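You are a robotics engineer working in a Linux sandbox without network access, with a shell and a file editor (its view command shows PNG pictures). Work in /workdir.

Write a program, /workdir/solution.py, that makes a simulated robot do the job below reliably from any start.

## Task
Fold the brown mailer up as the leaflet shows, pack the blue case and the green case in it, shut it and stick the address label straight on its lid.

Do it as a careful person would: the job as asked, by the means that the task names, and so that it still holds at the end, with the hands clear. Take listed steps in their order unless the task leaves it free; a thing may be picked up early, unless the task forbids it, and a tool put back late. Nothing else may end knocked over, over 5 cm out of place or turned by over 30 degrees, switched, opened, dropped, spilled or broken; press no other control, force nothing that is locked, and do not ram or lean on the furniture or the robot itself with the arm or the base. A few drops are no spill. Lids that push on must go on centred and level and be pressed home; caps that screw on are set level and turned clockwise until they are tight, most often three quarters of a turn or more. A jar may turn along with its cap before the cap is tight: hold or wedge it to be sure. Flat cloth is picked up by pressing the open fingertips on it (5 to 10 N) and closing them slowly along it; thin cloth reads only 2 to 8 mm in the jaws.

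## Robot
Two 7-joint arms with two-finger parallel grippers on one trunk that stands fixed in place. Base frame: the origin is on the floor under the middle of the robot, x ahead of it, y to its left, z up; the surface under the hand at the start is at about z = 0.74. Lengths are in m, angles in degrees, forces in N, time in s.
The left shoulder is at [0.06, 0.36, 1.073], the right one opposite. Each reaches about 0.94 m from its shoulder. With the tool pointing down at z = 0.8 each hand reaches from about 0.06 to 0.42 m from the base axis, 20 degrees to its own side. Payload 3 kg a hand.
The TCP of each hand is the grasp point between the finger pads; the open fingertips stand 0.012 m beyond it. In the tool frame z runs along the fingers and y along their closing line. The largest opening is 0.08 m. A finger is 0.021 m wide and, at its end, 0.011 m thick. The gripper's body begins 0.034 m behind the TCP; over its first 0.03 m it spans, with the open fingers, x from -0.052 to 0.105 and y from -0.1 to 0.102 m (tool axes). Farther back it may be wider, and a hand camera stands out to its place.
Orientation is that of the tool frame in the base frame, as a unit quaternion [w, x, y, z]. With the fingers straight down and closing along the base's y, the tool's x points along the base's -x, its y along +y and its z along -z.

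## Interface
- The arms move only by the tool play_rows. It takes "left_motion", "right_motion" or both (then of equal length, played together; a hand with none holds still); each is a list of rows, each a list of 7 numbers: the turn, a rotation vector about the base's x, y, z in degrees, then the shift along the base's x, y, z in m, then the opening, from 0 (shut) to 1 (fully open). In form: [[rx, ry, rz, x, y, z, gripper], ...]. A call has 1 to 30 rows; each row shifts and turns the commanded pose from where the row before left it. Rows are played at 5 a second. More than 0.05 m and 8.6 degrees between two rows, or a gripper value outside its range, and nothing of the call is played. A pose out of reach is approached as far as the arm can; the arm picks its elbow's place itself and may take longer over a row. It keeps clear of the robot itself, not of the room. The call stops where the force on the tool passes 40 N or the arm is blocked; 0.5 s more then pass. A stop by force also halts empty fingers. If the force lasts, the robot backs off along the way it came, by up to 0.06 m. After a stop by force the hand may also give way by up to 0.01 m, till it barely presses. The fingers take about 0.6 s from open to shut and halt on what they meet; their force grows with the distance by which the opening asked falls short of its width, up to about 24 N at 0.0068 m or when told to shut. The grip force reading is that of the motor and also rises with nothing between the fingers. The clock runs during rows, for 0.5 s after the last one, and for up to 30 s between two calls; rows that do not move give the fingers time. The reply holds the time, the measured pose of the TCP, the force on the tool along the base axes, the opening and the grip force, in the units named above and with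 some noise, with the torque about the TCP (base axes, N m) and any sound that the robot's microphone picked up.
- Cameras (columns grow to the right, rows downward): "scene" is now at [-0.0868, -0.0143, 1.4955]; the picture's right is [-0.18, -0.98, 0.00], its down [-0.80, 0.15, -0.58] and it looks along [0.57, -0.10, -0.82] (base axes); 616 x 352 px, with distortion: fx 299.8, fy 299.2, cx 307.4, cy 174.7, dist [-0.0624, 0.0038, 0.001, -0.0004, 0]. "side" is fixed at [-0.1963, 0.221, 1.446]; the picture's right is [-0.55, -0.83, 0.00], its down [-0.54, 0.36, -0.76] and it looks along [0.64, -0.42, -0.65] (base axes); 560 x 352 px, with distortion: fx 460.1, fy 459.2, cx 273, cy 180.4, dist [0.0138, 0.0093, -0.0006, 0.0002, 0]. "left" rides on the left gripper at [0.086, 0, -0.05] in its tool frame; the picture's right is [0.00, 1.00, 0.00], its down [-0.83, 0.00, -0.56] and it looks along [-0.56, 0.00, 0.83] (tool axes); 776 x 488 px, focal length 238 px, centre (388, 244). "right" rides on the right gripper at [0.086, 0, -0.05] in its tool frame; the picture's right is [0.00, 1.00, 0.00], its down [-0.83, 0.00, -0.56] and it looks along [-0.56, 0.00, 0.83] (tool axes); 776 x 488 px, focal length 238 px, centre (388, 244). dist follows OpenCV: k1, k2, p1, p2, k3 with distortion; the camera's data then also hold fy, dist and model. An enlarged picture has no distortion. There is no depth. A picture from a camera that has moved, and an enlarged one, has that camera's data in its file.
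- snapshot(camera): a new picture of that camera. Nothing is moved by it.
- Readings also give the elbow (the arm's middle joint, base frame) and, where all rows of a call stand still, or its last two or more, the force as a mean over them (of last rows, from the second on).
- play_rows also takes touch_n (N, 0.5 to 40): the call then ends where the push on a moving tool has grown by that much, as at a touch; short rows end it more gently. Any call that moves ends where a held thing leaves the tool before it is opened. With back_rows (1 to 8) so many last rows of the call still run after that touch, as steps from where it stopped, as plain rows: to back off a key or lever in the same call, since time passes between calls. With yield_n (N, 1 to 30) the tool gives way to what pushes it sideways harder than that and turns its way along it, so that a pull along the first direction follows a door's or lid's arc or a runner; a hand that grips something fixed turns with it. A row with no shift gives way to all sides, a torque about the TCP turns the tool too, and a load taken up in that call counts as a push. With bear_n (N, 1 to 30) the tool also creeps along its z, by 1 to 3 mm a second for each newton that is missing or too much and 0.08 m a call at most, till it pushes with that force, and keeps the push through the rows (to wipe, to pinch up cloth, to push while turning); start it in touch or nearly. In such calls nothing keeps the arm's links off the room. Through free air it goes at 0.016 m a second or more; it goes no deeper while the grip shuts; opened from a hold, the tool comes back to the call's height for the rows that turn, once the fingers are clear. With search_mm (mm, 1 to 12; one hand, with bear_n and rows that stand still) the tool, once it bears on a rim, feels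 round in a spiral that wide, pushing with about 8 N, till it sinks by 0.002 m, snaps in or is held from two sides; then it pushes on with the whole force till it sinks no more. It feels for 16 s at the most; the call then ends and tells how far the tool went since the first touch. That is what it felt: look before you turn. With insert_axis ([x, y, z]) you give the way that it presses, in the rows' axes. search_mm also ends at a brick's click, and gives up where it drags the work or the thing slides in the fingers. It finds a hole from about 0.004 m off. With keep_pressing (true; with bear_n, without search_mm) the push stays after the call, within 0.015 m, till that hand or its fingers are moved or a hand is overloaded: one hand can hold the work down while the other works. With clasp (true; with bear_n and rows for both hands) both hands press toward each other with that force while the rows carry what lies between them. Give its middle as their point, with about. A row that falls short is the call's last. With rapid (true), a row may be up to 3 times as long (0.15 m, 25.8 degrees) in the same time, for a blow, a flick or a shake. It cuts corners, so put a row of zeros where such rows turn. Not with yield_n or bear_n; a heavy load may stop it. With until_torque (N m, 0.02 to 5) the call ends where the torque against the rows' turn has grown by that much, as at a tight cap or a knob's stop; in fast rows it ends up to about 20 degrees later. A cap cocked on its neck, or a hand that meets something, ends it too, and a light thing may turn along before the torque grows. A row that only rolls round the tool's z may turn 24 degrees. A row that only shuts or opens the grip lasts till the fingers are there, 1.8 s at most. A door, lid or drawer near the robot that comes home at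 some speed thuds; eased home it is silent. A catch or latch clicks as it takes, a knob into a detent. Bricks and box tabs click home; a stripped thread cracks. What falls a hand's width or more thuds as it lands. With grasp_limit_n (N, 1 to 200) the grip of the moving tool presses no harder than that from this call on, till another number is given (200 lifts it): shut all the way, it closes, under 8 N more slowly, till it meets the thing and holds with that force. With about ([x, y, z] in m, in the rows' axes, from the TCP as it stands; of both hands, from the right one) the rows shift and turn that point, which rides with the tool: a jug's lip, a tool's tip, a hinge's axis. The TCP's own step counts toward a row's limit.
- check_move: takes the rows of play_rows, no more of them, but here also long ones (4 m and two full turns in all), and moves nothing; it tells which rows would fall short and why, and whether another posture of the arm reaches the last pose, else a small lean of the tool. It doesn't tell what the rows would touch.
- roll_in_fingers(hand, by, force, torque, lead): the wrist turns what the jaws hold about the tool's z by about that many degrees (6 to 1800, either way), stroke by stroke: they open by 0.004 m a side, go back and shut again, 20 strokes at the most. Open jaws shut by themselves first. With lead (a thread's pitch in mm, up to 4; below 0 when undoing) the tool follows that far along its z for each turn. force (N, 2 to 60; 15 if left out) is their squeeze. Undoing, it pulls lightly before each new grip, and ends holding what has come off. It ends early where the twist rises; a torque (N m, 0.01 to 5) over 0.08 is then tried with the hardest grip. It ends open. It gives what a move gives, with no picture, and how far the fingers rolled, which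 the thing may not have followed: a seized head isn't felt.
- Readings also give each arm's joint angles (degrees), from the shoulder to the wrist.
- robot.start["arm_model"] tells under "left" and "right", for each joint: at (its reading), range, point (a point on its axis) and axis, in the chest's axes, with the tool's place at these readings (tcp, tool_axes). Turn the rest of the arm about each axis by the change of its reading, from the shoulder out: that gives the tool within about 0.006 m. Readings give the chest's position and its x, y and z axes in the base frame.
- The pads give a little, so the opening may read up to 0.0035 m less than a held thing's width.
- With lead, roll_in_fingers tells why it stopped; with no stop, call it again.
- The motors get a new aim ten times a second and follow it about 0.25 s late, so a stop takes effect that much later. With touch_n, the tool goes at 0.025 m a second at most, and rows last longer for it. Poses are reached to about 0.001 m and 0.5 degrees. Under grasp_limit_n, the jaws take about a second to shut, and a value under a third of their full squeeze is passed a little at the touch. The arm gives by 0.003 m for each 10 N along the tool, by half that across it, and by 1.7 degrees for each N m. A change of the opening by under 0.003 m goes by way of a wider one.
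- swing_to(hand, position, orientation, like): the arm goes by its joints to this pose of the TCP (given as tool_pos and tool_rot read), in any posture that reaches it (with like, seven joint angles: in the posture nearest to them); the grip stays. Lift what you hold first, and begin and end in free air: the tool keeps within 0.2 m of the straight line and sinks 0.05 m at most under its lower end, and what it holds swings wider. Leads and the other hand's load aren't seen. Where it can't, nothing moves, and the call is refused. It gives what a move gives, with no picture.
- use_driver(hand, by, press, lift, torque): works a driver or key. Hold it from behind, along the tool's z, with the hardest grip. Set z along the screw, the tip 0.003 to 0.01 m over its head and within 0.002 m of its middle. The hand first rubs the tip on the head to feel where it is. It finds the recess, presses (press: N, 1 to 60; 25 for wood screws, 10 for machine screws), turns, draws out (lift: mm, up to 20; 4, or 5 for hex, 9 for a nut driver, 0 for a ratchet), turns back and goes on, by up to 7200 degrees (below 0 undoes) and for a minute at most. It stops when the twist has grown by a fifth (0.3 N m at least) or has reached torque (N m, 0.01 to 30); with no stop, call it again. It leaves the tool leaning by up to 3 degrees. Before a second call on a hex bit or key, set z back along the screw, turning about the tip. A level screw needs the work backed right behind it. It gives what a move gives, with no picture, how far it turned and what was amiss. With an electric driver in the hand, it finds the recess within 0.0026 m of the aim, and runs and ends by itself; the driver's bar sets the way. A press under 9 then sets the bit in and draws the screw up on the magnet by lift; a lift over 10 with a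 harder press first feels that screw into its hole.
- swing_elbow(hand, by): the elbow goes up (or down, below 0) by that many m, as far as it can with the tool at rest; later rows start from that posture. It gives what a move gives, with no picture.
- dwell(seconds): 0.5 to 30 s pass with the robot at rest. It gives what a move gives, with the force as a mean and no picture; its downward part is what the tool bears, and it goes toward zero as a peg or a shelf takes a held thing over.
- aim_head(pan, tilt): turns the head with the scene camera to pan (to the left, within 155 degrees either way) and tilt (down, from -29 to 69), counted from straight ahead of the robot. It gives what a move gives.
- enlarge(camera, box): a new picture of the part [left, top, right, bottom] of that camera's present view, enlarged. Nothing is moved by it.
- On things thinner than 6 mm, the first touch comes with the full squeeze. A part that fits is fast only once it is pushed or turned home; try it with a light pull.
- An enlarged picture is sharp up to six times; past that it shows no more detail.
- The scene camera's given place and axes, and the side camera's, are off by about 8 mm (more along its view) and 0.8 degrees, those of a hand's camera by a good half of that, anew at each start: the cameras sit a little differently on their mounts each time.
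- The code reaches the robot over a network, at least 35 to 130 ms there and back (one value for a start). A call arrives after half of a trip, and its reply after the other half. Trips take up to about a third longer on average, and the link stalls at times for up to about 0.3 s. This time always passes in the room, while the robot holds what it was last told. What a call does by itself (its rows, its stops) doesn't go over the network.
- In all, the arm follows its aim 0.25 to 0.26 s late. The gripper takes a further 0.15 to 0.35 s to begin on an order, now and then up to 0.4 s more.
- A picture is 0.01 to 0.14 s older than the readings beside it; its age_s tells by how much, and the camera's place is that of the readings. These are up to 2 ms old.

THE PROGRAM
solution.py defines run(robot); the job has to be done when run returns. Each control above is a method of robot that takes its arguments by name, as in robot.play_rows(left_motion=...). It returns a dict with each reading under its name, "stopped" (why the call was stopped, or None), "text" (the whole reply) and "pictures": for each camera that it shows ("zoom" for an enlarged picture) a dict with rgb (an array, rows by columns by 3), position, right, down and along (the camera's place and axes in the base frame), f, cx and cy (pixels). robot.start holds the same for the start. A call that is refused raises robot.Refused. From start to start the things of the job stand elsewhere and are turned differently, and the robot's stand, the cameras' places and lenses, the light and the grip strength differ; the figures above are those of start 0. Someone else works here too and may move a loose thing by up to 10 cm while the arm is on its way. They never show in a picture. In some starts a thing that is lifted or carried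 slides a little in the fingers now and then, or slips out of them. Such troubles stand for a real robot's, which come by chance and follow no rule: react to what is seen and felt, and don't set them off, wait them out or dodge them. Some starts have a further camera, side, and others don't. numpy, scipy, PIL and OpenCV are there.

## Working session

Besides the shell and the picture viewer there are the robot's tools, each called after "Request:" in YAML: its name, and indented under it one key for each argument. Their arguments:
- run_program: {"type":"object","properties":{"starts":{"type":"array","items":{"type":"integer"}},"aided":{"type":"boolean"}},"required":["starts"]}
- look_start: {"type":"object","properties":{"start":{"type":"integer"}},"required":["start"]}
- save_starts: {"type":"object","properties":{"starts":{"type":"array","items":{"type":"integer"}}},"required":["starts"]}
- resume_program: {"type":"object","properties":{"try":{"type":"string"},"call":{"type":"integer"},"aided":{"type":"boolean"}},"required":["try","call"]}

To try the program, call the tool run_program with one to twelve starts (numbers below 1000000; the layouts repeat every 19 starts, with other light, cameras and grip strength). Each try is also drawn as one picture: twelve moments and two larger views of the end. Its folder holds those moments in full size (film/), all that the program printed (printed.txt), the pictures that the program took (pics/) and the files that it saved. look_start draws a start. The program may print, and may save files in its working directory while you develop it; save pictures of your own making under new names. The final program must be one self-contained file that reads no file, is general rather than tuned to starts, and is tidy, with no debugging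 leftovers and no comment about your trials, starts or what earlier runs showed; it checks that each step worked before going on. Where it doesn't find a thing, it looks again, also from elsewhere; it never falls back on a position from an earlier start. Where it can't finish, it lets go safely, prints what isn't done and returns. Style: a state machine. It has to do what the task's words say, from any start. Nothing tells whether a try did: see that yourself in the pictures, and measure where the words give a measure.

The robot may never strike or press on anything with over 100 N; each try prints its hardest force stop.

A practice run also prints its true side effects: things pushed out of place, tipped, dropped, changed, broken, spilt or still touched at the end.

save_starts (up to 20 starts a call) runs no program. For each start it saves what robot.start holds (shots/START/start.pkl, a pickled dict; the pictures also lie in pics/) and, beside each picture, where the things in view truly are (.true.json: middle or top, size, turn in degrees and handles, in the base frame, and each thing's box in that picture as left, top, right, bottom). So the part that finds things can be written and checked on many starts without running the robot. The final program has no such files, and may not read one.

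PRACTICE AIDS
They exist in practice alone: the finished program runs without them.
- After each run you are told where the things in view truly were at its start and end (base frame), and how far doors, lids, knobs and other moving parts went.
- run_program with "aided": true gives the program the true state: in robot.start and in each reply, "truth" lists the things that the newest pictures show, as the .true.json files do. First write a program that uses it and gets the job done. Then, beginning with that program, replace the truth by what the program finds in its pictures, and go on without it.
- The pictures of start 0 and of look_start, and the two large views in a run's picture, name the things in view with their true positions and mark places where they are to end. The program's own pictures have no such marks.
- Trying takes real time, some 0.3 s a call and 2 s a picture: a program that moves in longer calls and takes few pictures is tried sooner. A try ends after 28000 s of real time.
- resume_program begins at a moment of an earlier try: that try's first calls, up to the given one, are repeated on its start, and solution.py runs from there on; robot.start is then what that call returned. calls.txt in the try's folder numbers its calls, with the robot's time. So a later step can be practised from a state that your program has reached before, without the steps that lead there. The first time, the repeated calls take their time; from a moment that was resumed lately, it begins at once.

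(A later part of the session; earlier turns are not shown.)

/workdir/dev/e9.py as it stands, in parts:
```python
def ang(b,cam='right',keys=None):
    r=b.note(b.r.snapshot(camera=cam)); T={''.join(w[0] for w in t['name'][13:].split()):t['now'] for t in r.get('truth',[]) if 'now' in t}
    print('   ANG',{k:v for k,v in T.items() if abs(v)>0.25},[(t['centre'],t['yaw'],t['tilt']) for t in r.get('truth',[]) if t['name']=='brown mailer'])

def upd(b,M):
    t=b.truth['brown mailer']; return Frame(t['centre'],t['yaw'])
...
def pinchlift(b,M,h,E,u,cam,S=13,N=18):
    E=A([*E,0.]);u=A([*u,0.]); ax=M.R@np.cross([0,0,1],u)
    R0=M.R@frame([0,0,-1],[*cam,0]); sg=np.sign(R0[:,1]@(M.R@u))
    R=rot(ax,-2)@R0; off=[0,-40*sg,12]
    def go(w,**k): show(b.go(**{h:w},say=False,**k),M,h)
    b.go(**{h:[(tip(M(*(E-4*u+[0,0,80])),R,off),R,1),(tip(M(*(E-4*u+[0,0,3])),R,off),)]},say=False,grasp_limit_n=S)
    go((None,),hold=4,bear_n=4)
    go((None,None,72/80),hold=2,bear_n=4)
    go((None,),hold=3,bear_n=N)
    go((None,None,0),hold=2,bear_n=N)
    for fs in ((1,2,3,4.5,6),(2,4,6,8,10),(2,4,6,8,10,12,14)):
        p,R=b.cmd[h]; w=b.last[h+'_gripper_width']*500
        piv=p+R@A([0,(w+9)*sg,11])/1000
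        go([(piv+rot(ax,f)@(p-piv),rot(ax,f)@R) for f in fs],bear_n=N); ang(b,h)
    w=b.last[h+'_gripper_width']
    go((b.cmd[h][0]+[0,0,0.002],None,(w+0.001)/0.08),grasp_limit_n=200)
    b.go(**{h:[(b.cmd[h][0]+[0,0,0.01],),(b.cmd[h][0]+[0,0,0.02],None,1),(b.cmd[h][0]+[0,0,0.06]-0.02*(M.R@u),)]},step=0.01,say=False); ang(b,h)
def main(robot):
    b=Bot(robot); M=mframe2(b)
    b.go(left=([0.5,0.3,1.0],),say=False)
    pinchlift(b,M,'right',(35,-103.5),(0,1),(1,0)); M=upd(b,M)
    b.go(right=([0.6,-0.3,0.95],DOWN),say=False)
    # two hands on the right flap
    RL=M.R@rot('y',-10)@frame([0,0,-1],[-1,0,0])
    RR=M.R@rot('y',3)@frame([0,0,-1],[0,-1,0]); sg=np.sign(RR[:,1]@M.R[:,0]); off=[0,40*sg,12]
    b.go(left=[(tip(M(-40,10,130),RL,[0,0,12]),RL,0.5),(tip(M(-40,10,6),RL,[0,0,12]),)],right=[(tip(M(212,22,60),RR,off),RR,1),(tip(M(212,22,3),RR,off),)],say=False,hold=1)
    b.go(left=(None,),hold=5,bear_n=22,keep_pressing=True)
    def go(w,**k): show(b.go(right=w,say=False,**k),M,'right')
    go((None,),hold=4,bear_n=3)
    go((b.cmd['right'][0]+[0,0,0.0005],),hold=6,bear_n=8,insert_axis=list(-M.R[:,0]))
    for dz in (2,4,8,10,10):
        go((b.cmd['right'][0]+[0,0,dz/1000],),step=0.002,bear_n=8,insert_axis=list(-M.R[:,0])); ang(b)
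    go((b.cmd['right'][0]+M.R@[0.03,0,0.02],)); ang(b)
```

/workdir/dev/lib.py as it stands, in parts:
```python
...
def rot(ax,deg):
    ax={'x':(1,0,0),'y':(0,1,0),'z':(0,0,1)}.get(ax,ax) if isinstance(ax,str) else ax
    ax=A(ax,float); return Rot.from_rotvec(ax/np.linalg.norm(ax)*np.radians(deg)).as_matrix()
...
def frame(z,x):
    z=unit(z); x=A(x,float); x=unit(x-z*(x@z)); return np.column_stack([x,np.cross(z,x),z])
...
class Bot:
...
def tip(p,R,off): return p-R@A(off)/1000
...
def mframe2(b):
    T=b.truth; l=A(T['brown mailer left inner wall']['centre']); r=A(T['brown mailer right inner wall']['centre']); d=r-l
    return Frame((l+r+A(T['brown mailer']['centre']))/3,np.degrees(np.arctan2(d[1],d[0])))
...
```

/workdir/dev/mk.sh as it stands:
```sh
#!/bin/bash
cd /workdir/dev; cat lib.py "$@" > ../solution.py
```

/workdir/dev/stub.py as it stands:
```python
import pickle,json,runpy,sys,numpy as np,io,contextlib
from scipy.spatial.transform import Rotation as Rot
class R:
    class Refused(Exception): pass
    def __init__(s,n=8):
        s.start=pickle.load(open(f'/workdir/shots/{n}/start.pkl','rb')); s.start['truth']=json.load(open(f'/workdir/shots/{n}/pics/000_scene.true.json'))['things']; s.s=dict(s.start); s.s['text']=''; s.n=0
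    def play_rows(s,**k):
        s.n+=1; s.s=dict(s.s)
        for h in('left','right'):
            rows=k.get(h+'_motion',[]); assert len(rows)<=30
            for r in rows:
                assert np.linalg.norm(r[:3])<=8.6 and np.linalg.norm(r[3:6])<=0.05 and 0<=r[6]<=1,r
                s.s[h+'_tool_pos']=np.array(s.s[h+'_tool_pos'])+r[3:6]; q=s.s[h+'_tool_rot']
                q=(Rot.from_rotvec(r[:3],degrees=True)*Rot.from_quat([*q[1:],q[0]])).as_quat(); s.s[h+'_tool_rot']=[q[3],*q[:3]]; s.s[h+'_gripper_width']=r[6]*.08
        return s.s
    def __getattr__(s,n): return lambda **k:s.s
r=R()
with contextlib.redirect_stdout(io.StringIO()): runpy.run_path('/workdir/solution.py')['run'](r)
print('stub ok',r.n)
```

Request:
run_program:
  starts: [8]
  aided: true

```text
start 8: the program ran to its end; ended at 46 s after 32 calls; force stops 2, the hardest at 40 N; side effects: order box is still touched; picture: runs/023_start8/film.png
truly, at the start (base frame, m): brown mailer middle [0.528, -0.121, 0.741], turned -104.0 degrees; case middle [0.734, 0.2, 0.748], turned 80.0 degrees; brown mailer inside top [0.532, -0.122, 0.743], turned -104.0 degrees; case middle [0.669, 0.064, 0.748], turned -111.0 degrees; address label middle [0.65, -0.473, 0.815], turned -63.0 degrees; brown mailer left inner wall middle [0.571, 0.051, 0.741], turned to -0.0 degrees (shut 90.0, open 0.0); guide pin middle [0.54, 0.315, 0.792], turned -90.0 degrees; brown mailer left wall top middle [0.563, 0.02, 0.741], turned to -0.0 degrees (shut 90.0, open 0.0); small black plate middle [0.655, 0.325, 0.76], turned -90.0 degrees; guide pin middle [0.49, 0.315, 0.792], turned -90.0 degrees; brown mailer left outer wall middle [0.555, -0.011, 0.741], turned to -0.0 degrees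 (shut 90.0, open 0.0); brown mailer left back ear middle [0.623, -0.042, 0.741], turned to 0.0 degrees (shut 90.0, open 0.0); pin block middle [0.515, 0.315, 0.752], turned -90.0 degrees; brown mailer right inner wall middle [0.486, -0.292, 0.741], turned to -0.0 degrees (shut 90.0, open 0.0); brown mailer right wall top middle [0.494, -0.261, 0.741], turned to -0.0 degrees (shut 90.0, open 0.0); brown mailer right back ear middle [0.575, -0.235, 0.741], turned to 0.0 degrees (shut 90.0, open 0.0)
truly, at the end (base frame, m): brown mailer middle [0.544, -0.117, 0.741], turned -104.0 degrees; case middle [0.734, 0.2, 0.748], turned 80.0 degrees; brown mailer inside top [0.548, -0.118, 0.743], turned -104.0 degrees; case middle [0.669, 0.064, 0.748], turned -111.0 degrees; address label middle [0.65, -0.473, 0.815], turned -63.0 degrees; brown mailer right wall top middle [0.509, -0.257, 0.742], turned to -0.0 degrees (shut 90.0, open 0.0); brown mailer right inner wall middle [0.501, -0.288, 0.742], turned to -0.0 degrees (shut 90.0, open 0.0); brown mailer back wall middle [0.617, -0.136, 0.741], turned to 0.0 degrees (shut 90.0, open 0.0); brown mailer left outer wall middle [0.572, -0.008, 0.742], turned to 0.0 degrees (shut 90.0, open 0.0); brown mailer right outer wall middle [0.517, -0.226, 0.742], turned to 0.1 degrees (shut 90.0, open 0.0); brown mailer front wall middle [0.473, -0.099, 0.748], turned to 12.1 degrees (shut 90.0, open 0.0); brown mailer left back ear middle [0.64, -0.039, 0.742], turned to 0.2 degrees (shut 90.0, open 0.0); brown mailer right back ear middle [0.59, -0.232, 0.742], turned to 0.2 degrees (shut 90.0, open 0.0); brown mailer left front ear middle [0.499, -0.003, 0.747], turned to 0.0 degrees (shut 90.0, open 0.0); brown mailer left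 wall top middle [0.58, 0.023, 0.742], turned to -0.0 degrees (shut 90.0, open 0.0); brown mailer right front ear middle [0.45, -0.196, 0.747], turned to 0.1 degrees (shut 90.0, open 0.0)
truly, parts that move: brown mailer left inner wall turns from 90 (shut) to 0 (open) degrees: -0 at the start, -0 to -0 on the way, -0 at the end; brown mailer left wall top turns from 90 (shut) to 0 (open) degrees: -0 at the start, -0 to -0 on the way, -0 at the end; brown mailer left outer wall turns from 90 (shut) to 0 (open) degrees: -0 at the start, -0 to -0 on the way, 0 at the end; brown mailer left back ear turns from 90 (shut) to 0 (open) degrees: 0 at the start, 0 to 0 on the way, 0 at the end; brown mailer right inner wall turns from 90 (shut) to 0 (open) degrees: -0 at the start, -0 to -0 on the way, -0 at the end; brown mailer right wall top turns from 90 (shut) to 0 (open) degrees: -0 at the start, -0 to -0 on the way, -0 at the end; brown mailer right back ear turns from 90 (shut) to 0 (open) degrees: 0 at the start, 0 to 0 on the way, 0 at the end; brown mailer right outer wall turns from 90 (shut) to 0 (open) degrees: -0 at the start, -0 to -0 on the way, -0 at the end
  F [ 0.7 -0.2  5.9] T [-0.1  -0.02  0.05] p [ 34.7 -66.1  14. ] w 0.0802 0.1 t 6.6
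  F [-0.9 -0.9  1.8] T [ 0.08 -0.01  0.05] p [ 34.4 -66.3  14.1] w 0.0715 0.0 t 8.7
  F [ 5.3 -3.1 19.8] T [-0.22 -0.01  0.09] p [ 34.7 -66.   13.9] w 0.0715 0.0 t 10.1
  F [ 3.5 -6.6 17.4] T [-0.11 -0.02  0.02] p [ 36.  -67.   13.3] w 0.066 10.1 t 16.1
  F [ 0.1 -3.4 18.6] T [ 0.69 -0.11 -0.08] p [ 34.9 -63.4  16.7] w 0.0644 11.7 t 17.8
   ANG {'fw': 6.0, 'low': 0.3} [([0.535, -0.121, 0.741], -104.0, 0)]
  F [ 2.4 -4.8 21.7] T [0.89 0.01 0.01] p [ 34.5 -59.3  21.6] w 0.0639 11.8 t 20.1
   ANG {'fw': 16.9, 'low': 0.3} [([0.535, -0.121, 0.741], -104.0, 0)]
  F [ 2.2 -4.2 29.3] T [ 0.85  0.02 -0.06] p [ 34.1 -53.4  30. ] w 0.0618 11.7 t 22.3
   ANG {'fw': 34.7, 'low': 0.3} [([0.535, -0.121, 0.741], -104.0, 0)]
  F [ 2.1 -5.6 24.6] T [ 0.69 -0.07 -0.01] p [ 34.  -53.9  30.3] w 0.0641 0.1 t 23.8
t=24.9 r p[ 0.4665 -0.14    0.7755] e[ 17.6  -3.9 -56.5] a0.9 F[ 0.4 -0.3  4.7] w0.0793 ['stops so far: 1, the hardest at 40 N', 'stopped in row 3 (right hand): the force on the tool passed its limit at 40 N (the readings are from after the']
   ANG {'fw': 12.1, 'row': 0.7} [([0.539, -0.122, 0.742], -104.0, 0)]
t=33.6 l p[ 0.5615 -0.0872  0.7573] e[ 2.6 -3.6 -0.5] a0.2 F[0.4 0.5 2.1] w0.0399 ['stops so far: 2, the hardest at 40 N', 'stopped in row 4 (left hand): the force on the tool passed its limit at 40 N (the readings are from after the ']
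  F [-0.9 -0.6  1.8] T [ 0.   -0.13 -0.02] p [171.8  19.8  14.6] w 0.0799 0.0 t 35.2
  F [4.4 0.4 2.9] T [-0.04 -0.23 -0.03] p [165.1  19.1  15.7] w 0.08 0.4 t 37.3
  F [ 0.7  0.1 -0.3] T [-0.    0.01 -0.03] p [162.6  18.7  16.7] w 0.08 0.1 t 38.2
   ANG {'fw': 12.1} [([0.544, -0.118, 0.741], -104.0, 0)]
  F [-0.3 -0.2 -0.4] T [ 0.03 -0.    0.02] p [157.4  18.6  19.7] w 0.08 0.1 t 39.4
   ANG {'fw': 12.1} [([0.544, -0.116, 0.741], -104.0, 0)]
  F [-0.1 -0.  -0.2] T [ 0.03  0.01 -0.02] p [147.   19.6  27. ] w 0.08 0.1 t 40.9
   ANG {'fw': 12.1} [([0.544, -0.117, 0.741], -104.0, 0)]
  F [-0.2  0.3  0.6] T [0.06 0.01 0.  ] p [134.5  19.   38.5] w 0.08 0.1 t 42.8
   ANG {'fw': 12.1} [([0.544, -0.117, 0.741], -104.0, 0)]
  F [-0.6 -0.7 -0.1] T [ 0.01 -0.01  0.  ] p [120.7  19.   48.1] w 0.08 0.1 t 44.5
   ANG {'fw': 12.1} [([0.544, -0.117, 0.741], -104.0, 0)]
  F [ 0.5 -0.8  0.4] T [0.02 0.   0.05] p [150.3  20.5  68.8] w 0.08 0.0 t 46.3
   ANG {'fw': 12.1} [([0.544, -0.117, 0.741], -104.0, 0)]
```

```bash
cd /workdir
python - <<'E'
s=open('dev/e9.py').read()
s=s.replace("""    b.go(**{h:[(b.cmd[h][0]+[0,0,0.01],),(b.cmd[h][0]+[0,0,0.02],None,1),(b.cmd[h][0]+[0,0,0.06]-0.02*(M.R@u),)]},step=0.01,say=False); ang(b,h)""","""    b.go(**{h:[(b.cmd[h][0]+[0,0,0.01]-0.004*(M.R@u),),(b.cmd[h][0]+[0,0,0.06]-0.02*(M.R@u),)]},step=0.006,say=False); ang(b,h)""")
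s=s.replace("go([(piv+rot(ax,f)@(p-piv),rot(ax,f)@R) for f in fs],bear_n=N); ang(b,h)","go([(piv+rot(ax,f)@(p-piv),rot(ax,f)@R) for f in fs],bear_n=N)\n    ang(b,h)")
s=s[:s.index('def main')]+'''
def main(robot):
    b=Bot(robot); M=mframe2(b)
    b.go(left=([0.5,0.3,1.0],),say=False)
    pinchlift(b,M,'right',(35,-103.5),(0,1),(1,0)); M=upd(b,M)
    pinchlift(b,M,'right',(25,242),(0,-1),(1,0)); M=upd(b,M)
    RL=M.R@rot('y',-10)@frame([0,0,-1],[-1,0,0])
    RR=M.R@frame([0,0,-1],[1,0,0])
    sg=np.sign(RR[:,1]@M.R[:,1])
    def P(th,side,L=45):
        t=np.radians(th); d=1.5*side
        return (tip(M(35,-45.6-L*np.cos(t)+d*np.sin(t),1.5+L*np.sin(t)+d*np.cos(t)),RR,[0,-11*sg*side,12]),RR)
    b.go(left=[(tip(M(-175,0,130),RL,[0,0,12]),RL,0.65),(tip(M(-175,0,6),RL,[0,0,12]),)],right=[(tip(M(35,-125,70),RR,[0,0,12]),RR,0),(tip(M(35,-125,4),RR,[0,0,12]),)],hold=2,say=False)
    b.go(left=(None,),hold=3,bear_n=4,say=False);b.go(left=(None,),hold=3,bear_n=22,keep_pressing=True,say=False)
    def E(th,L=58):
        t=np.radians(th); return (tip(M(35,-45.6-L*np.cos(t)-1.5*np.sin(t),1.5+L*np.sin(t)-10),RR,[0,11*sg,12]),RR)
    b.go(right=[E(t,55) for t in (13,16,20,25,30,40,50,60,75,90)]+[P(t,-1) for t in (100,115,130)],step=0.01,hold=2); ang(b)
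    b.go(right=[P(t,-1) for t in (110,90,60)],step=0.02,hold=2,say=False); ang(b)
    b.go(right=[(b.cmd['right'][0]+[0,0,0.04],),(tip(M(35,-25,80),RR,[0,0,12]),),P(100,1)],say=False)
    for th in (45,25,3):
        b.go(right=[P(t,1) for t in np.linspace(100,th,6)[1:]],step=0.01,hold=2,say=False); ang(b)
        b.go(right=[P(t,1) for t in np.linspace(th,100,4)[1:]],step=0.02,hold=2,say=False); ang(b)
    b.go(right=(b.cmd['right'][0]+[0,0,0.06],),say=False)
    print('lid')
    def Q(y,z): return (tip(M(25,y,z),RR,[0,-11*sg,12]),RR)
    b.go(right=[Q(255,70),Q(255,3)],say=False,hold=1)
    b.go(right=[Q(238,3),Q(234,10),Q(228,25)],step=0.005,say=False); ang(b)
    for y,z in((215,50),(190,85),(160,115),(120,140),(70,155)):
        b.go(right=Q(y,z),step=0.01); ang(b)
    b.go(right=[Q(150,160),Q(240,160)],step=0.02,say=False); ang(b)
    print(b.last['left_joint angles'],b.last['right_joint angles'])
'''
open('dev/e10.py','w').write(s)
E
dev/mk.sh e10.py; python dev/stub.py
```

```text
stub ok 42
```

Request:
run_program:
  starts: [8]
  aided: true

```text
start 8: the program ran to its end; ended at 97 s after 61 calls; force stops 4, the hardest at 48 N; side effects: order box left inner is still touched; picture: runs/024_start8/film.png
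truly, at the start (base frame, m): brown mailer middle [0.528, -0.121, 0.741], turned -104.0 degrees; case middle [0.734, 0.2, 0.748], turned 80.0 degrees; brown mailer inside top [0.532, -0.122, 0.743], turned -104.0 degrees; case middle [0.669, 0.064, 0.748], turned -111.0 degrees; address label middle [0.65, -0.473, 0.815], turned -63.0 degrees; brown mailer left inner wall middle [0.571, 0.051, 0.741], turned to -0.0 degrees (shut 90.0, open 0.0); guide pin middle [0.54, 0.315, 0.792], turned -90.0 degrees; brown mailer left wall top middle [0.563, 0.02, 0.741], turned to -0.0 degrees (shut 90.0, open 0.0); small black plate middle [0.655, 0.325, 0.76], turned -90.0 degrees; guide pin middle [0.49, 0.315, 0.792], turned -90.0 degrees; brown mailer left outer wall middle [0.555, -0.011, 0.741], turned to -0.0 degrees (shut 90.0, open 0.0); brown mailer left back ear middle [0.623, -0.042, 0.741], turned to 0.0 degrees (shut 90.0, open 0.0); pin block middle [0.515, 0.315, 0.752], turned -90.0 degrees; brown mailer right inner wall middle [0.486, -0.292, 0.741], turned to -0.0 degrees (shut 90.0, open 0.0); brown mailer right wall top middle [0.494, -0.261, 0.741], turned to -0.0 degrees (shut 90.0, open 0.0); brown mailer right back ear middle [0.575, -0.235, 0.741], turned to 0.0 degrees (shut 90.0, open 0.0)
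truly, at the end (base frame, m): brown mailer middle [0.421, -0.054, 0.742], turned -132.0 degrees; case middle [0.734, 0.2, 0.748], turned 80.0 degrees; brown mailer inside top [0.424, -0.057, 0.743], turned -132.0 degrees; case middle [0.669, 0.064, 0.748], turned -111.0 degrees; address label middle [0.65, -0.473, 0.815], turned -63.0 degrees; brown mailer left inner wall middle [0.539, 0.077, 0.741], turned to 0.1 degrees (shut 90.0, open 0.0); brown mailer left wall top middle [0.518, 0.054, 0.741], turned to 0.1 degrees (shut 90.0, open 0.0); brown mailer left outer wall middle [0.496, 0.03, 0.742], turned to -0.3 degrees (shut 90.0, open 0.0); brown mailer left back ear middle [0.542, -0.029, 0.743], turned to 0.8 degrees (shut 90.0, open 0.0); brown mailer left lid wing middle [0.593, -0.083, 0.745], turned to 0.1 degrees (shut 90.0, open 0.0); brown mailer left front ear middle [0.433, 0.069, 0.742], turned to 1.2 degrees (shut 90.0, open 0.0); brown mailer back wall middle [0.477, -0.104, 0.742], turned to 1.3 degrees (shut 90.0, open 0.0); brown mailer lid middle [0.531, -0.152, 0.745], turned to 1.4 degrees (shut 90.0, open 0.0); brown mailer front wall middle [0.366, -0.005, 0.742], turned to 0.2 degrees (shut 90.0, open 0.0); brown mailer tuck flap middle [0.581, -0.198, 0.755], turned to 16.1 degrees (shut 90.0, open 0.0); leaflet middle [0.97, -0.093, 0.873], turned -89.0 degrees
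truly, parts that move: brown mailer left inner wall turns from 90 (shut) to 0 (open) degrees: -0 at the start, -0 to -0 on the way, -0 at the end; brown mailer left wall top turns from 90 (shut) to 0 (open) degrees: -0 at the start, -0 to -0 on the way, -0 at the end; brown mailer left outer wall turns from 90 (shut) to 0 (open) degrees: -0 at the start, -0 to -0 on the way, 0 at the end; brown mailer left back ear turns from 90 (shut) to 0 (open) degrees: 0 at the start, 0 to 0 on the way, 0 at the end; brown mailer right inner wall turns from 90 (shut) to 0 (open) degrees: -0 at the start, -0 to -0 on the way, -0 at the end; brown mailer right wall top turns from 90 (shut) to 0 (open) degrees: -0 at the start, -0 to -0 on the way, -0 at the end; brown mailer right back ear turns from 90 (shut) to 0 (open) degrees: 0 at the start, 0 to 0 on the way, 0 at the end; brown mailer right outer wall turns from 90 (shut) to 0 (open) degrees: -0 at the start, -0 to -0 on the way, -0 at the end
8 N (the readings are from after the']
   ANG {'fw': 0.3, 'lbe': 0.3} [([0.528, -0.119, 0.741], -104.0, 0)]
t=61.8 r p[ 0.3986 -0.1236  0.7459] e[-41.9   8.9 -45.8] a4.1 F[-5.5  0.9  1.3] w0.0000 ['stops so far: 4, the hardest at 48 N', 'stopped in row 3 (right hand): the force on the tool passed its limit at 43 N (the readings are from after the']
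   ANG {'fw': 0.3, 'lbe': 0.3} [([0.528, -0.119, 0.741], -104.0, 0)]
   ANG {'fw': 0.3, 'lbe': 0.3} [([0.528, -0.119, 0.742], -104.0, 0)]
   ANG {'fw': 0.3, 'lbe': 0.3} [([0.528, -0.119, 0.742], -104.0, 0)]
   ANG {'fw': 0.3, 'lbe': 0.3} [([0.528, -0.119, 0.742], -104.0, 0)]
   ANG {'fw': 0.3, 'lbe': 0.3} [([0.528, -0.119, 0.742], -104.0, 0)]
   ANG {'fw': 0.3, 'lbe': 0.3} [([0.528, -0.119, 0.742], -104.0, 0)]
   ANG {'fw': 0.3, 'lbe': 0.3} [([0.528, -0.119, 0.742], -104.0, 0)]
lid
   ANG {'tf': 16.8, 'lbe': 0.3, 'l': 2.8, 'bw': 3.1, 'fw': 0.3} [([0.517, -0.114, 0.742], -105.0, 0)]
t=86.2 r p[ 0.7404 -0.1966  0.8027] e[0.2 0.3 0.7] a0.2 F[ 0.4 -0.8 -2. ] w0.0000 ['stops so far: 4, the hardest at 48 N']
   ANG {'liw': 1.1, 'lwt': 1.2, 'tf': 19.0, 'low': 2.0, 'lbe': 0.3, 'l': 4.6, 'lfe': 0.5, 'bw': 4.9, 'fw': 0.3} [([0.509, -0.109, 0.751], -107.0, 4)]
t=88.0 r p[ 0.7171 -0.1918  0.8383] e[ 1.1 -0.9  1.3] a0.4 F[ 1.1 -1.4  0.4] w0.0000 ['stops so far: 4, the hardest at 48 N']
   ANG {'liw': 2.6, 'lwt': 2.8, 'tf': 23.6, 'low': 5.4, 'lbe': 0.3, 'l': 8.0, 'lfe': 2.4, 'bw': 7.7, 'fw': 0.3} [([0.495, -0.102, 0.763], -110.0, 11)]
t=89.8 r p[ 0.6868 -0.1837  0.8679] e[-0.1 -0.1  0.9] a0.4 F[ 1.1 -1.8  0.4] w0.0000 ['stops so far: 4, the hardest at 48 N']
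   ANG {'liw': 4.4, 'lwt': 4.9, 'tf': 26.5, 'low': 8.5, 'lbe': 0.3, 'l': 10.8, 'lfe': 2.9, 'bw': 10.6} [([0.476, -0.089, 0.778], -116.0, 18)]
t=91.6 r p[ 0.6481 -0.1748  0.892 ] e[ 0.  -0.9  0. ] a0.4 F[ 2.3 -2.9  0.1] w0.0000 ['stops so far: 4, the hardest at 48 N']
   ANG {'liw': 5.5, 'tf': 29.2, 'lwt': 6.2, 'low': 10.1, 'lbe': 0.3, 'l': 14.0, 'lfe': 3.4, 'bw': 13.9} [([0.452, -0.073, 0.786], -124.0, 22)]
t=93.6 r p[ 0.6002 -0.1619  0.9067] e[ 0.7 -0.  -0.3] a0.4 F[ 0.2 -1.6 -0.7] w0.0000 ['stops so far: 4, the hardest at 48 N']
   ANG {'tf': 30.4, 'liw': 6.0, 'lwt': 6.6, 'low': 10.1, 'lbe': 0.3, 'l': 17.6, 'lfe': 2.3, 'bw': 17.5} [([0.425, -0.046, 0.788], -133.0, 23)]
   ANG {'low': -0.3, 'lbe': 0.8, 'lfe': 1.2, 'bw': 1.3, 'l': 1.4, 'tf': 16.1} [([0.421, -0.054, 0.742], -132.0, 0)]
[17.6, 39.1, 12.0, 116.3, 4.3, 23.1, -81.1] [1.3, 41.2, 14.6, 82.9, -11.3, 57.1, -57.6]
```

```bash
cd /workdir; head -28 runs/024*/printed.txt | cut -c1-260
```

```text
  F [ 0.7 -0.2  5.9] T [-0.1  -0.02  0.05] p [ 34.7 -66.1  14. ] w 0.0802 0.1 t 6.6
  F [-1.5 -1.7  5.6] T [-0.11 -0.01  0.  ] p [ 34.2 -66.1  14. ] w 0.0716 0.0 t 8.7
  F [ 4.6 -2.  16.4] T [-0.2   0.    0.02] p [ 34.2 -66.1  13.9] w 0.0716 0.0 t 10.1
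  F [ 1.8 -8.7 17.4] T [-0.14 -0.02  0.12] p [ 35.8 -67.6  13.3] w 0.0672 11.1 t 16.2
t=17.1 r p[ 0.4549 -0.1397  0.7542] e[-0.4 -0.2 -3.5] a6.0 F[0.2 0.  1.1] w0.0646 ['stops so far: 1, the hardest at 40 N', 'stopped in row 2 (right hand): the force on the tool passed its limit at 40 N (the readings are from after the']
  F [-0.   0.2  1.1] T [-0.01  0.03  0.02] p [ 36.1 -66.7  14.2] w 0.0646 0.1 t 17.1
  F [0.4 0.8 0. ] T [ 0.01  0.04 -0.01] p [ 35.4 -63.6  20.2] w 0.0547 0.1 t 19.3
t=21.5 r p[ 0.4644 -0.1403  0.7615] e[ 1.6  0.6 -6.6] a2.4 F[-0.3  1.2  3.6] w0.0255 ['stops so far: 2, the hardest at 40 N', 'stopped in row 7 (right hand): the force on the tool passed its limit at 40 N (the readings are from after the']
  F [-1.1 -0.6  3.6] T [-0.    0.01  0.  ] p [ 34.4 -57.3  21.5] w 0.0255 0.0 t 21.5
   ANG {'fw': 0.3} [([0.531, -0.12, 0.742], -104.0, 0)]
  F [0.5 0.2 1.4] T [-0.01 -0.01 -0.03] p [ 34.4 -57.3  21.9] w 0.0258 0.0 t 22.8
   ANG {'fw': 0.3} [([0.531, -0.12, 0.742], -104.0, 0)]
  F [ 1.8 -3.4  6.8] T [ 0.23  0.   -0.02] p [ 25.6 204.2  13.6] w 0.0796 0.0 t 30.0
  F [ 1.4 -2.2  5.1] T [ 0.23 -0.01 -0.01] p [ 25.6 203.9  13.7] w 0.0734 0.0 t 32.6
  F [ 3.3 -3.8 19.7] T [ 0.07 -0.03  0.  ] p [ 24.5 205.2  13.3] w 0.0727 2.4 t 34.0
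  F [ 0.8  4.5 14.8] T [-0.16 -0.06 -0.08] p [ 24.8 206.9  15. ] w 0.0663 11.0 t 40.0
  F [ 1.   3.4 18.9] T [-0.71 -0.02  0.1 ] p [ 24.9 205.6  17.4] w 0.0659 12.1 t 42.3
  F [ 2.4  3.5 21.1] T [-0.91 -0.05  0.09] p [ 24.5 201.9  22.8] w 0.0644 11.3 t 44.5
  F [ 5.1 -1.9 23.4] T [-0.8  -0.03  0.01] p [ 24.3 195.9  31.1] w 0.0611 11.0 t 46.5
   ANG {'tf': 40.1} [([0.528, -0.119, 0.742], -104.0, 0)]
  F [ 2.9  1.1 18.7] T [-0.59 -0.06  0.06] p [ 24.  196.1  30.9] w 0.0604 0.1 t 48.0
   ANG {'tf': 15.0, 'lbe': 0.3} [([0.527, -0.118, 0.742], -104.0, 0)]
t=60.6 r p[ 0.3986 -0.1232  0.7459] e[-92.   21.8 -43. ] a2.6 F[-7.3 -2.3 13.9] w0.0000 ['stops so far: 3, the hardest at 48 N', 'stopped in row 7 (right hand): the force on the tool passed its limit at 48 N (the readings are from after the']
   ANG {'fw': 0.3, 'lbe': 0.3} [([0.528, -0.119, 0.741], -104.0, 0)]
t=61.8 r p[ 0.3986 -0.1236  0.7459] e[-41.9   8.9 -45.8] a4.1 F[-5.5  0.9  1.3] w0.0000 ['stops so far: 4, the hardest at 48 N', 'stopped in row 3 (right hand): the force on the tool passed its limit at 43 N (the readings are from after the']
   ANG {'fw': 0.3, 'lbe': 0.3} [([0.528, -0.119, 0.741], -104.0, 0)]
   ANG {'fw': 0.3, 'lbe': 0.3} [([0.528, -0.119, 0.742], -104.0, 0)]
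   ANG {'fw': 0.3, 'lbe': 0.3} [([0.528, -0.119, 0.742], -104.0, 0)]
```

```bash
cd /workdir; ls; ls dev runs; cat dev/lib.py
```

```text
dev
pics
runs
shots
solution.py
start0
dev:
e1.py
e10.py
e2.py
e3.py
e4.py
e5.py
e6.py
e7.py
e8.py
e9.py
lib.py
mk.sh
mont.py
ortho.py
stub.py

runs:
002_start4
003_start18
004_start18
005_start18
006_start18
007_start18
008_start18
009_start18
010_start18
011_start18
012_start8
013_start8
014_start8
015_start18
016_start8
017_start8
018_start18
019_start8
020_start8
021_start8
022_start8
023_start8
024_start8
import time
import numpy as np
import cv2
from scipy.spatial.transform import Rotation as Rot
np.set_printoptions(precision=4,suppress=True,linewidth=200)
A=np.array
def rot(ax,deg):
    ax={'x':(1,0,0),'y':(0,1,0),'z':(0,0,1)}.get(ax,ax) if isinstance(ax,str) else ax
    ax=A(ax,float); return Rot.from_rotvec(ax/np.linalg.norm(ax)*np.radians(deg)).as_matrix()
def quat(q): return Rot.from_quat([q[1],q[2],q[3],q[0]]).as_matrix()
def unit(v): v=A(v,float); return v/np.linalg.norm(v)
def frame(z,x):
    z=unit(z); x=A(x,float); x=unit(x-z*(x@z)); return np.column_stack([x,np.cross(z,x),z])
DOWN=np.diag([-1.,1,-1])
class Abort(Exception): pass
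class Bot:
    def __init__(s,robot):
        s.r=robot; s.last=robot.start; s.cmd={}; s.g={}
        s.truth={}
        if 'left_tool_pos' not in s.last: s.last=robot.dwell(seconds=0.5)
        for h in('left','right'):
            s.cmd[h]=s.pose(h); s.g[h]=min(1,max(0,s.last[h+'_gripper_width']/0.08))
            if s.g[h]<0.1: s.g[h]=0
        s.note(robot.start)
    def note(s,r):
        if 'left_tool_pos' in r: s.last=r
        for t in r.get('truth',[]) or []: s.truth[t['name']]=t
        return r
    def pose(s,h): return A(s.last[h+'_tool_pos']),quat(s.last[h+'_tool_rot'])
    def force(s,h): return A(s.last[h+'_force'])
    def rows(s,h,way,step,turn):
        p,R=s.cmd[h]; g=s.g[h]; out=[]; cnt=[]
        for w in way:
            p2=p if w[0] is None else A(w[0],float); R2=R if len(w)<2 or w[1] is None else w[1]
            g2=g if len(w)<3 or w[2] is None else w[2]
            rv=Rot.from_matrix(R2@R.T).as_rotvec(degrees=True)
            n=max(1,int(np.ceil(max(np.linalg.norm(p2-p)/step,np.linalg.norm(rv)/turn)-1e-6)))
            out.append((rv,p2-p,g,g2)); cnt.append(n); p,R,g=p2,R2,g2
        return out,cnt
    def go(s,left=None,right=None,step=0.04,turn=8,hold=0,say=True,**kw):
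        ways={h:(w if isinstance(w,list) else [w]) for h,w in(('left',left),('right',right)) if w is not None}
        seg={h:s.rows(h,w,step,turn) for h,w in ways.items()}
        cnt=np.max([c for _,c in seg.values()],0)
        rows={h:[[*map(float,rv/n),*map(float,d/n),float(g2)] for (rv,d,g,g2),n in zip(seg[h][0],cnt) for k in range(n)] for h in ways}
        for h in rows: rows[h]+=[[0,0,0,0,0,0,rows[h][-1][6]]]*hold
        N=len(next(iter(rows.values())))
        for i in range(0,N,30):
            r=s.note(s.r.play_rows(**{h+'_motion':v[i:i+30] for h,v in rows.items()},**kw))
            for h,v in rows.items():
                p,R=s.cmd[h]
                for row in v[i:i+30]:
                    p=p+row[3:6]; R=Rot.from_rotvec(row[:3],degrees=True).as_matrix()@R; s.g[h]=row[6]
                s.cmd[h]=(p,R)
            err={h:(s.pose(h)[0]-s.cmd[h][0],np.degrees(Rot.from_matrix(s.pose(h)[1]@s.cmd[h][1].T).magnitude())) for h in rows}
            if say or r['stopped']:
                print('t=%.1f'%r['clock'],' | '.join('%s p%s e%s a%.1f F%s w%.4f'%(h[0],s.pose(h)[0],np.round(err[h][0]*1000,1),err[h][1],s.force(h),r[h+'_gripper_width']) for h in rows),extra(r))
            if 'out of reach' in r['text']:
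                print([l for l in r['text'].split('\n') if 'out of reach' in l or 'joint angles' in l]); raise Abort()
            if r['stopped'] or 'bear_n' in kw or 'yield_n' in kw:
                for h in rows: s.cmd[h]=s.pose(h)
                if r['stopped']: break
        return r
    def zoom(s,P,size=0.15,cam='scene'):
        c=s.r.start['pictures'].get(cam) or getattr(s,'cams',{}).get(cam)
        if c is None:
            s.cams=getattr(s,'cams',{}); c=s.cams[cam]=s.r.snapshot(camera=cam)['pictures'][cam]
        d=A(P)-c['position']; z=d@c['along']; u=c['f']*(d@c['right'])/z+c['cx']; v=c['f']*(d@c['down'])/z+c['cy']
        H,W=c['rgb'].shape[:2]; w=c['f']*size/z; h=w*H/W
        return s.note(s.r.enlarge(camera=cam,box=[int(max(0,u-w)),int(max(0,v-h)),int(min(W,u+w)),int(min(H,v+h))]))
    def angles(s,r):
        print('   ANG',' '.join('%s=%.0f'%(''.join(w[0] for w in t['name'][13:].split()),t['now']) for t in r.get('truth',[]) if 'now' in t), [(t['centre'],t['yaw'],t['tilt']) for t in r.get('truth',[]) if t['name']=='brown mailer'])
KNOWN=('clock','left_','right_','chest','head pan','left joints','right joints')
def extra(r): return [l[:110] for l in r['text'].split('\n') if not l.startswith(KNOWN)] or ''
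class Frame:
    def __init__(s,c,yaw): s.c=A([c[0],c[1],0.74]); s.R=rot('z',yaw); s.yaw=yaw
    def __call__(s,x,y,z): return s.c+s.R@A([x,y,z])/1000
    def inv(s,p): return s.R.T@(A(p)-s.c)*1000
    def ori(s,z,x): return s.R@frame(z,x)
def tip(p,R,off): return p-R@A(off)/1000
def mframe(b):
    t=b.truth['brown mailer']; return Frame(t['centre'],t['yaw'])

def run(robot):
    try: main(robot)
    except Abort: print('ABORT'); robot.snapshot(camera='scene')
def mframe2(b):
    T=b.truth; l=A(T['brown mailer left inner wall']['centre']); r=A(T['brown mailer right inner wall']['centre']); d=r-l
    return Frame((l+r+A(T['brown mailer']['centre']))/3,np.degrees(np.arctan2(d[1],d[0])))
def ang(b,cam='right'):
    r=b.note(b.r.snapshot(camera=cam)); b.angles(r); return {t['name'][13:]:t['now'] for t in r.get('truth',[]) if 'now' in t}
```

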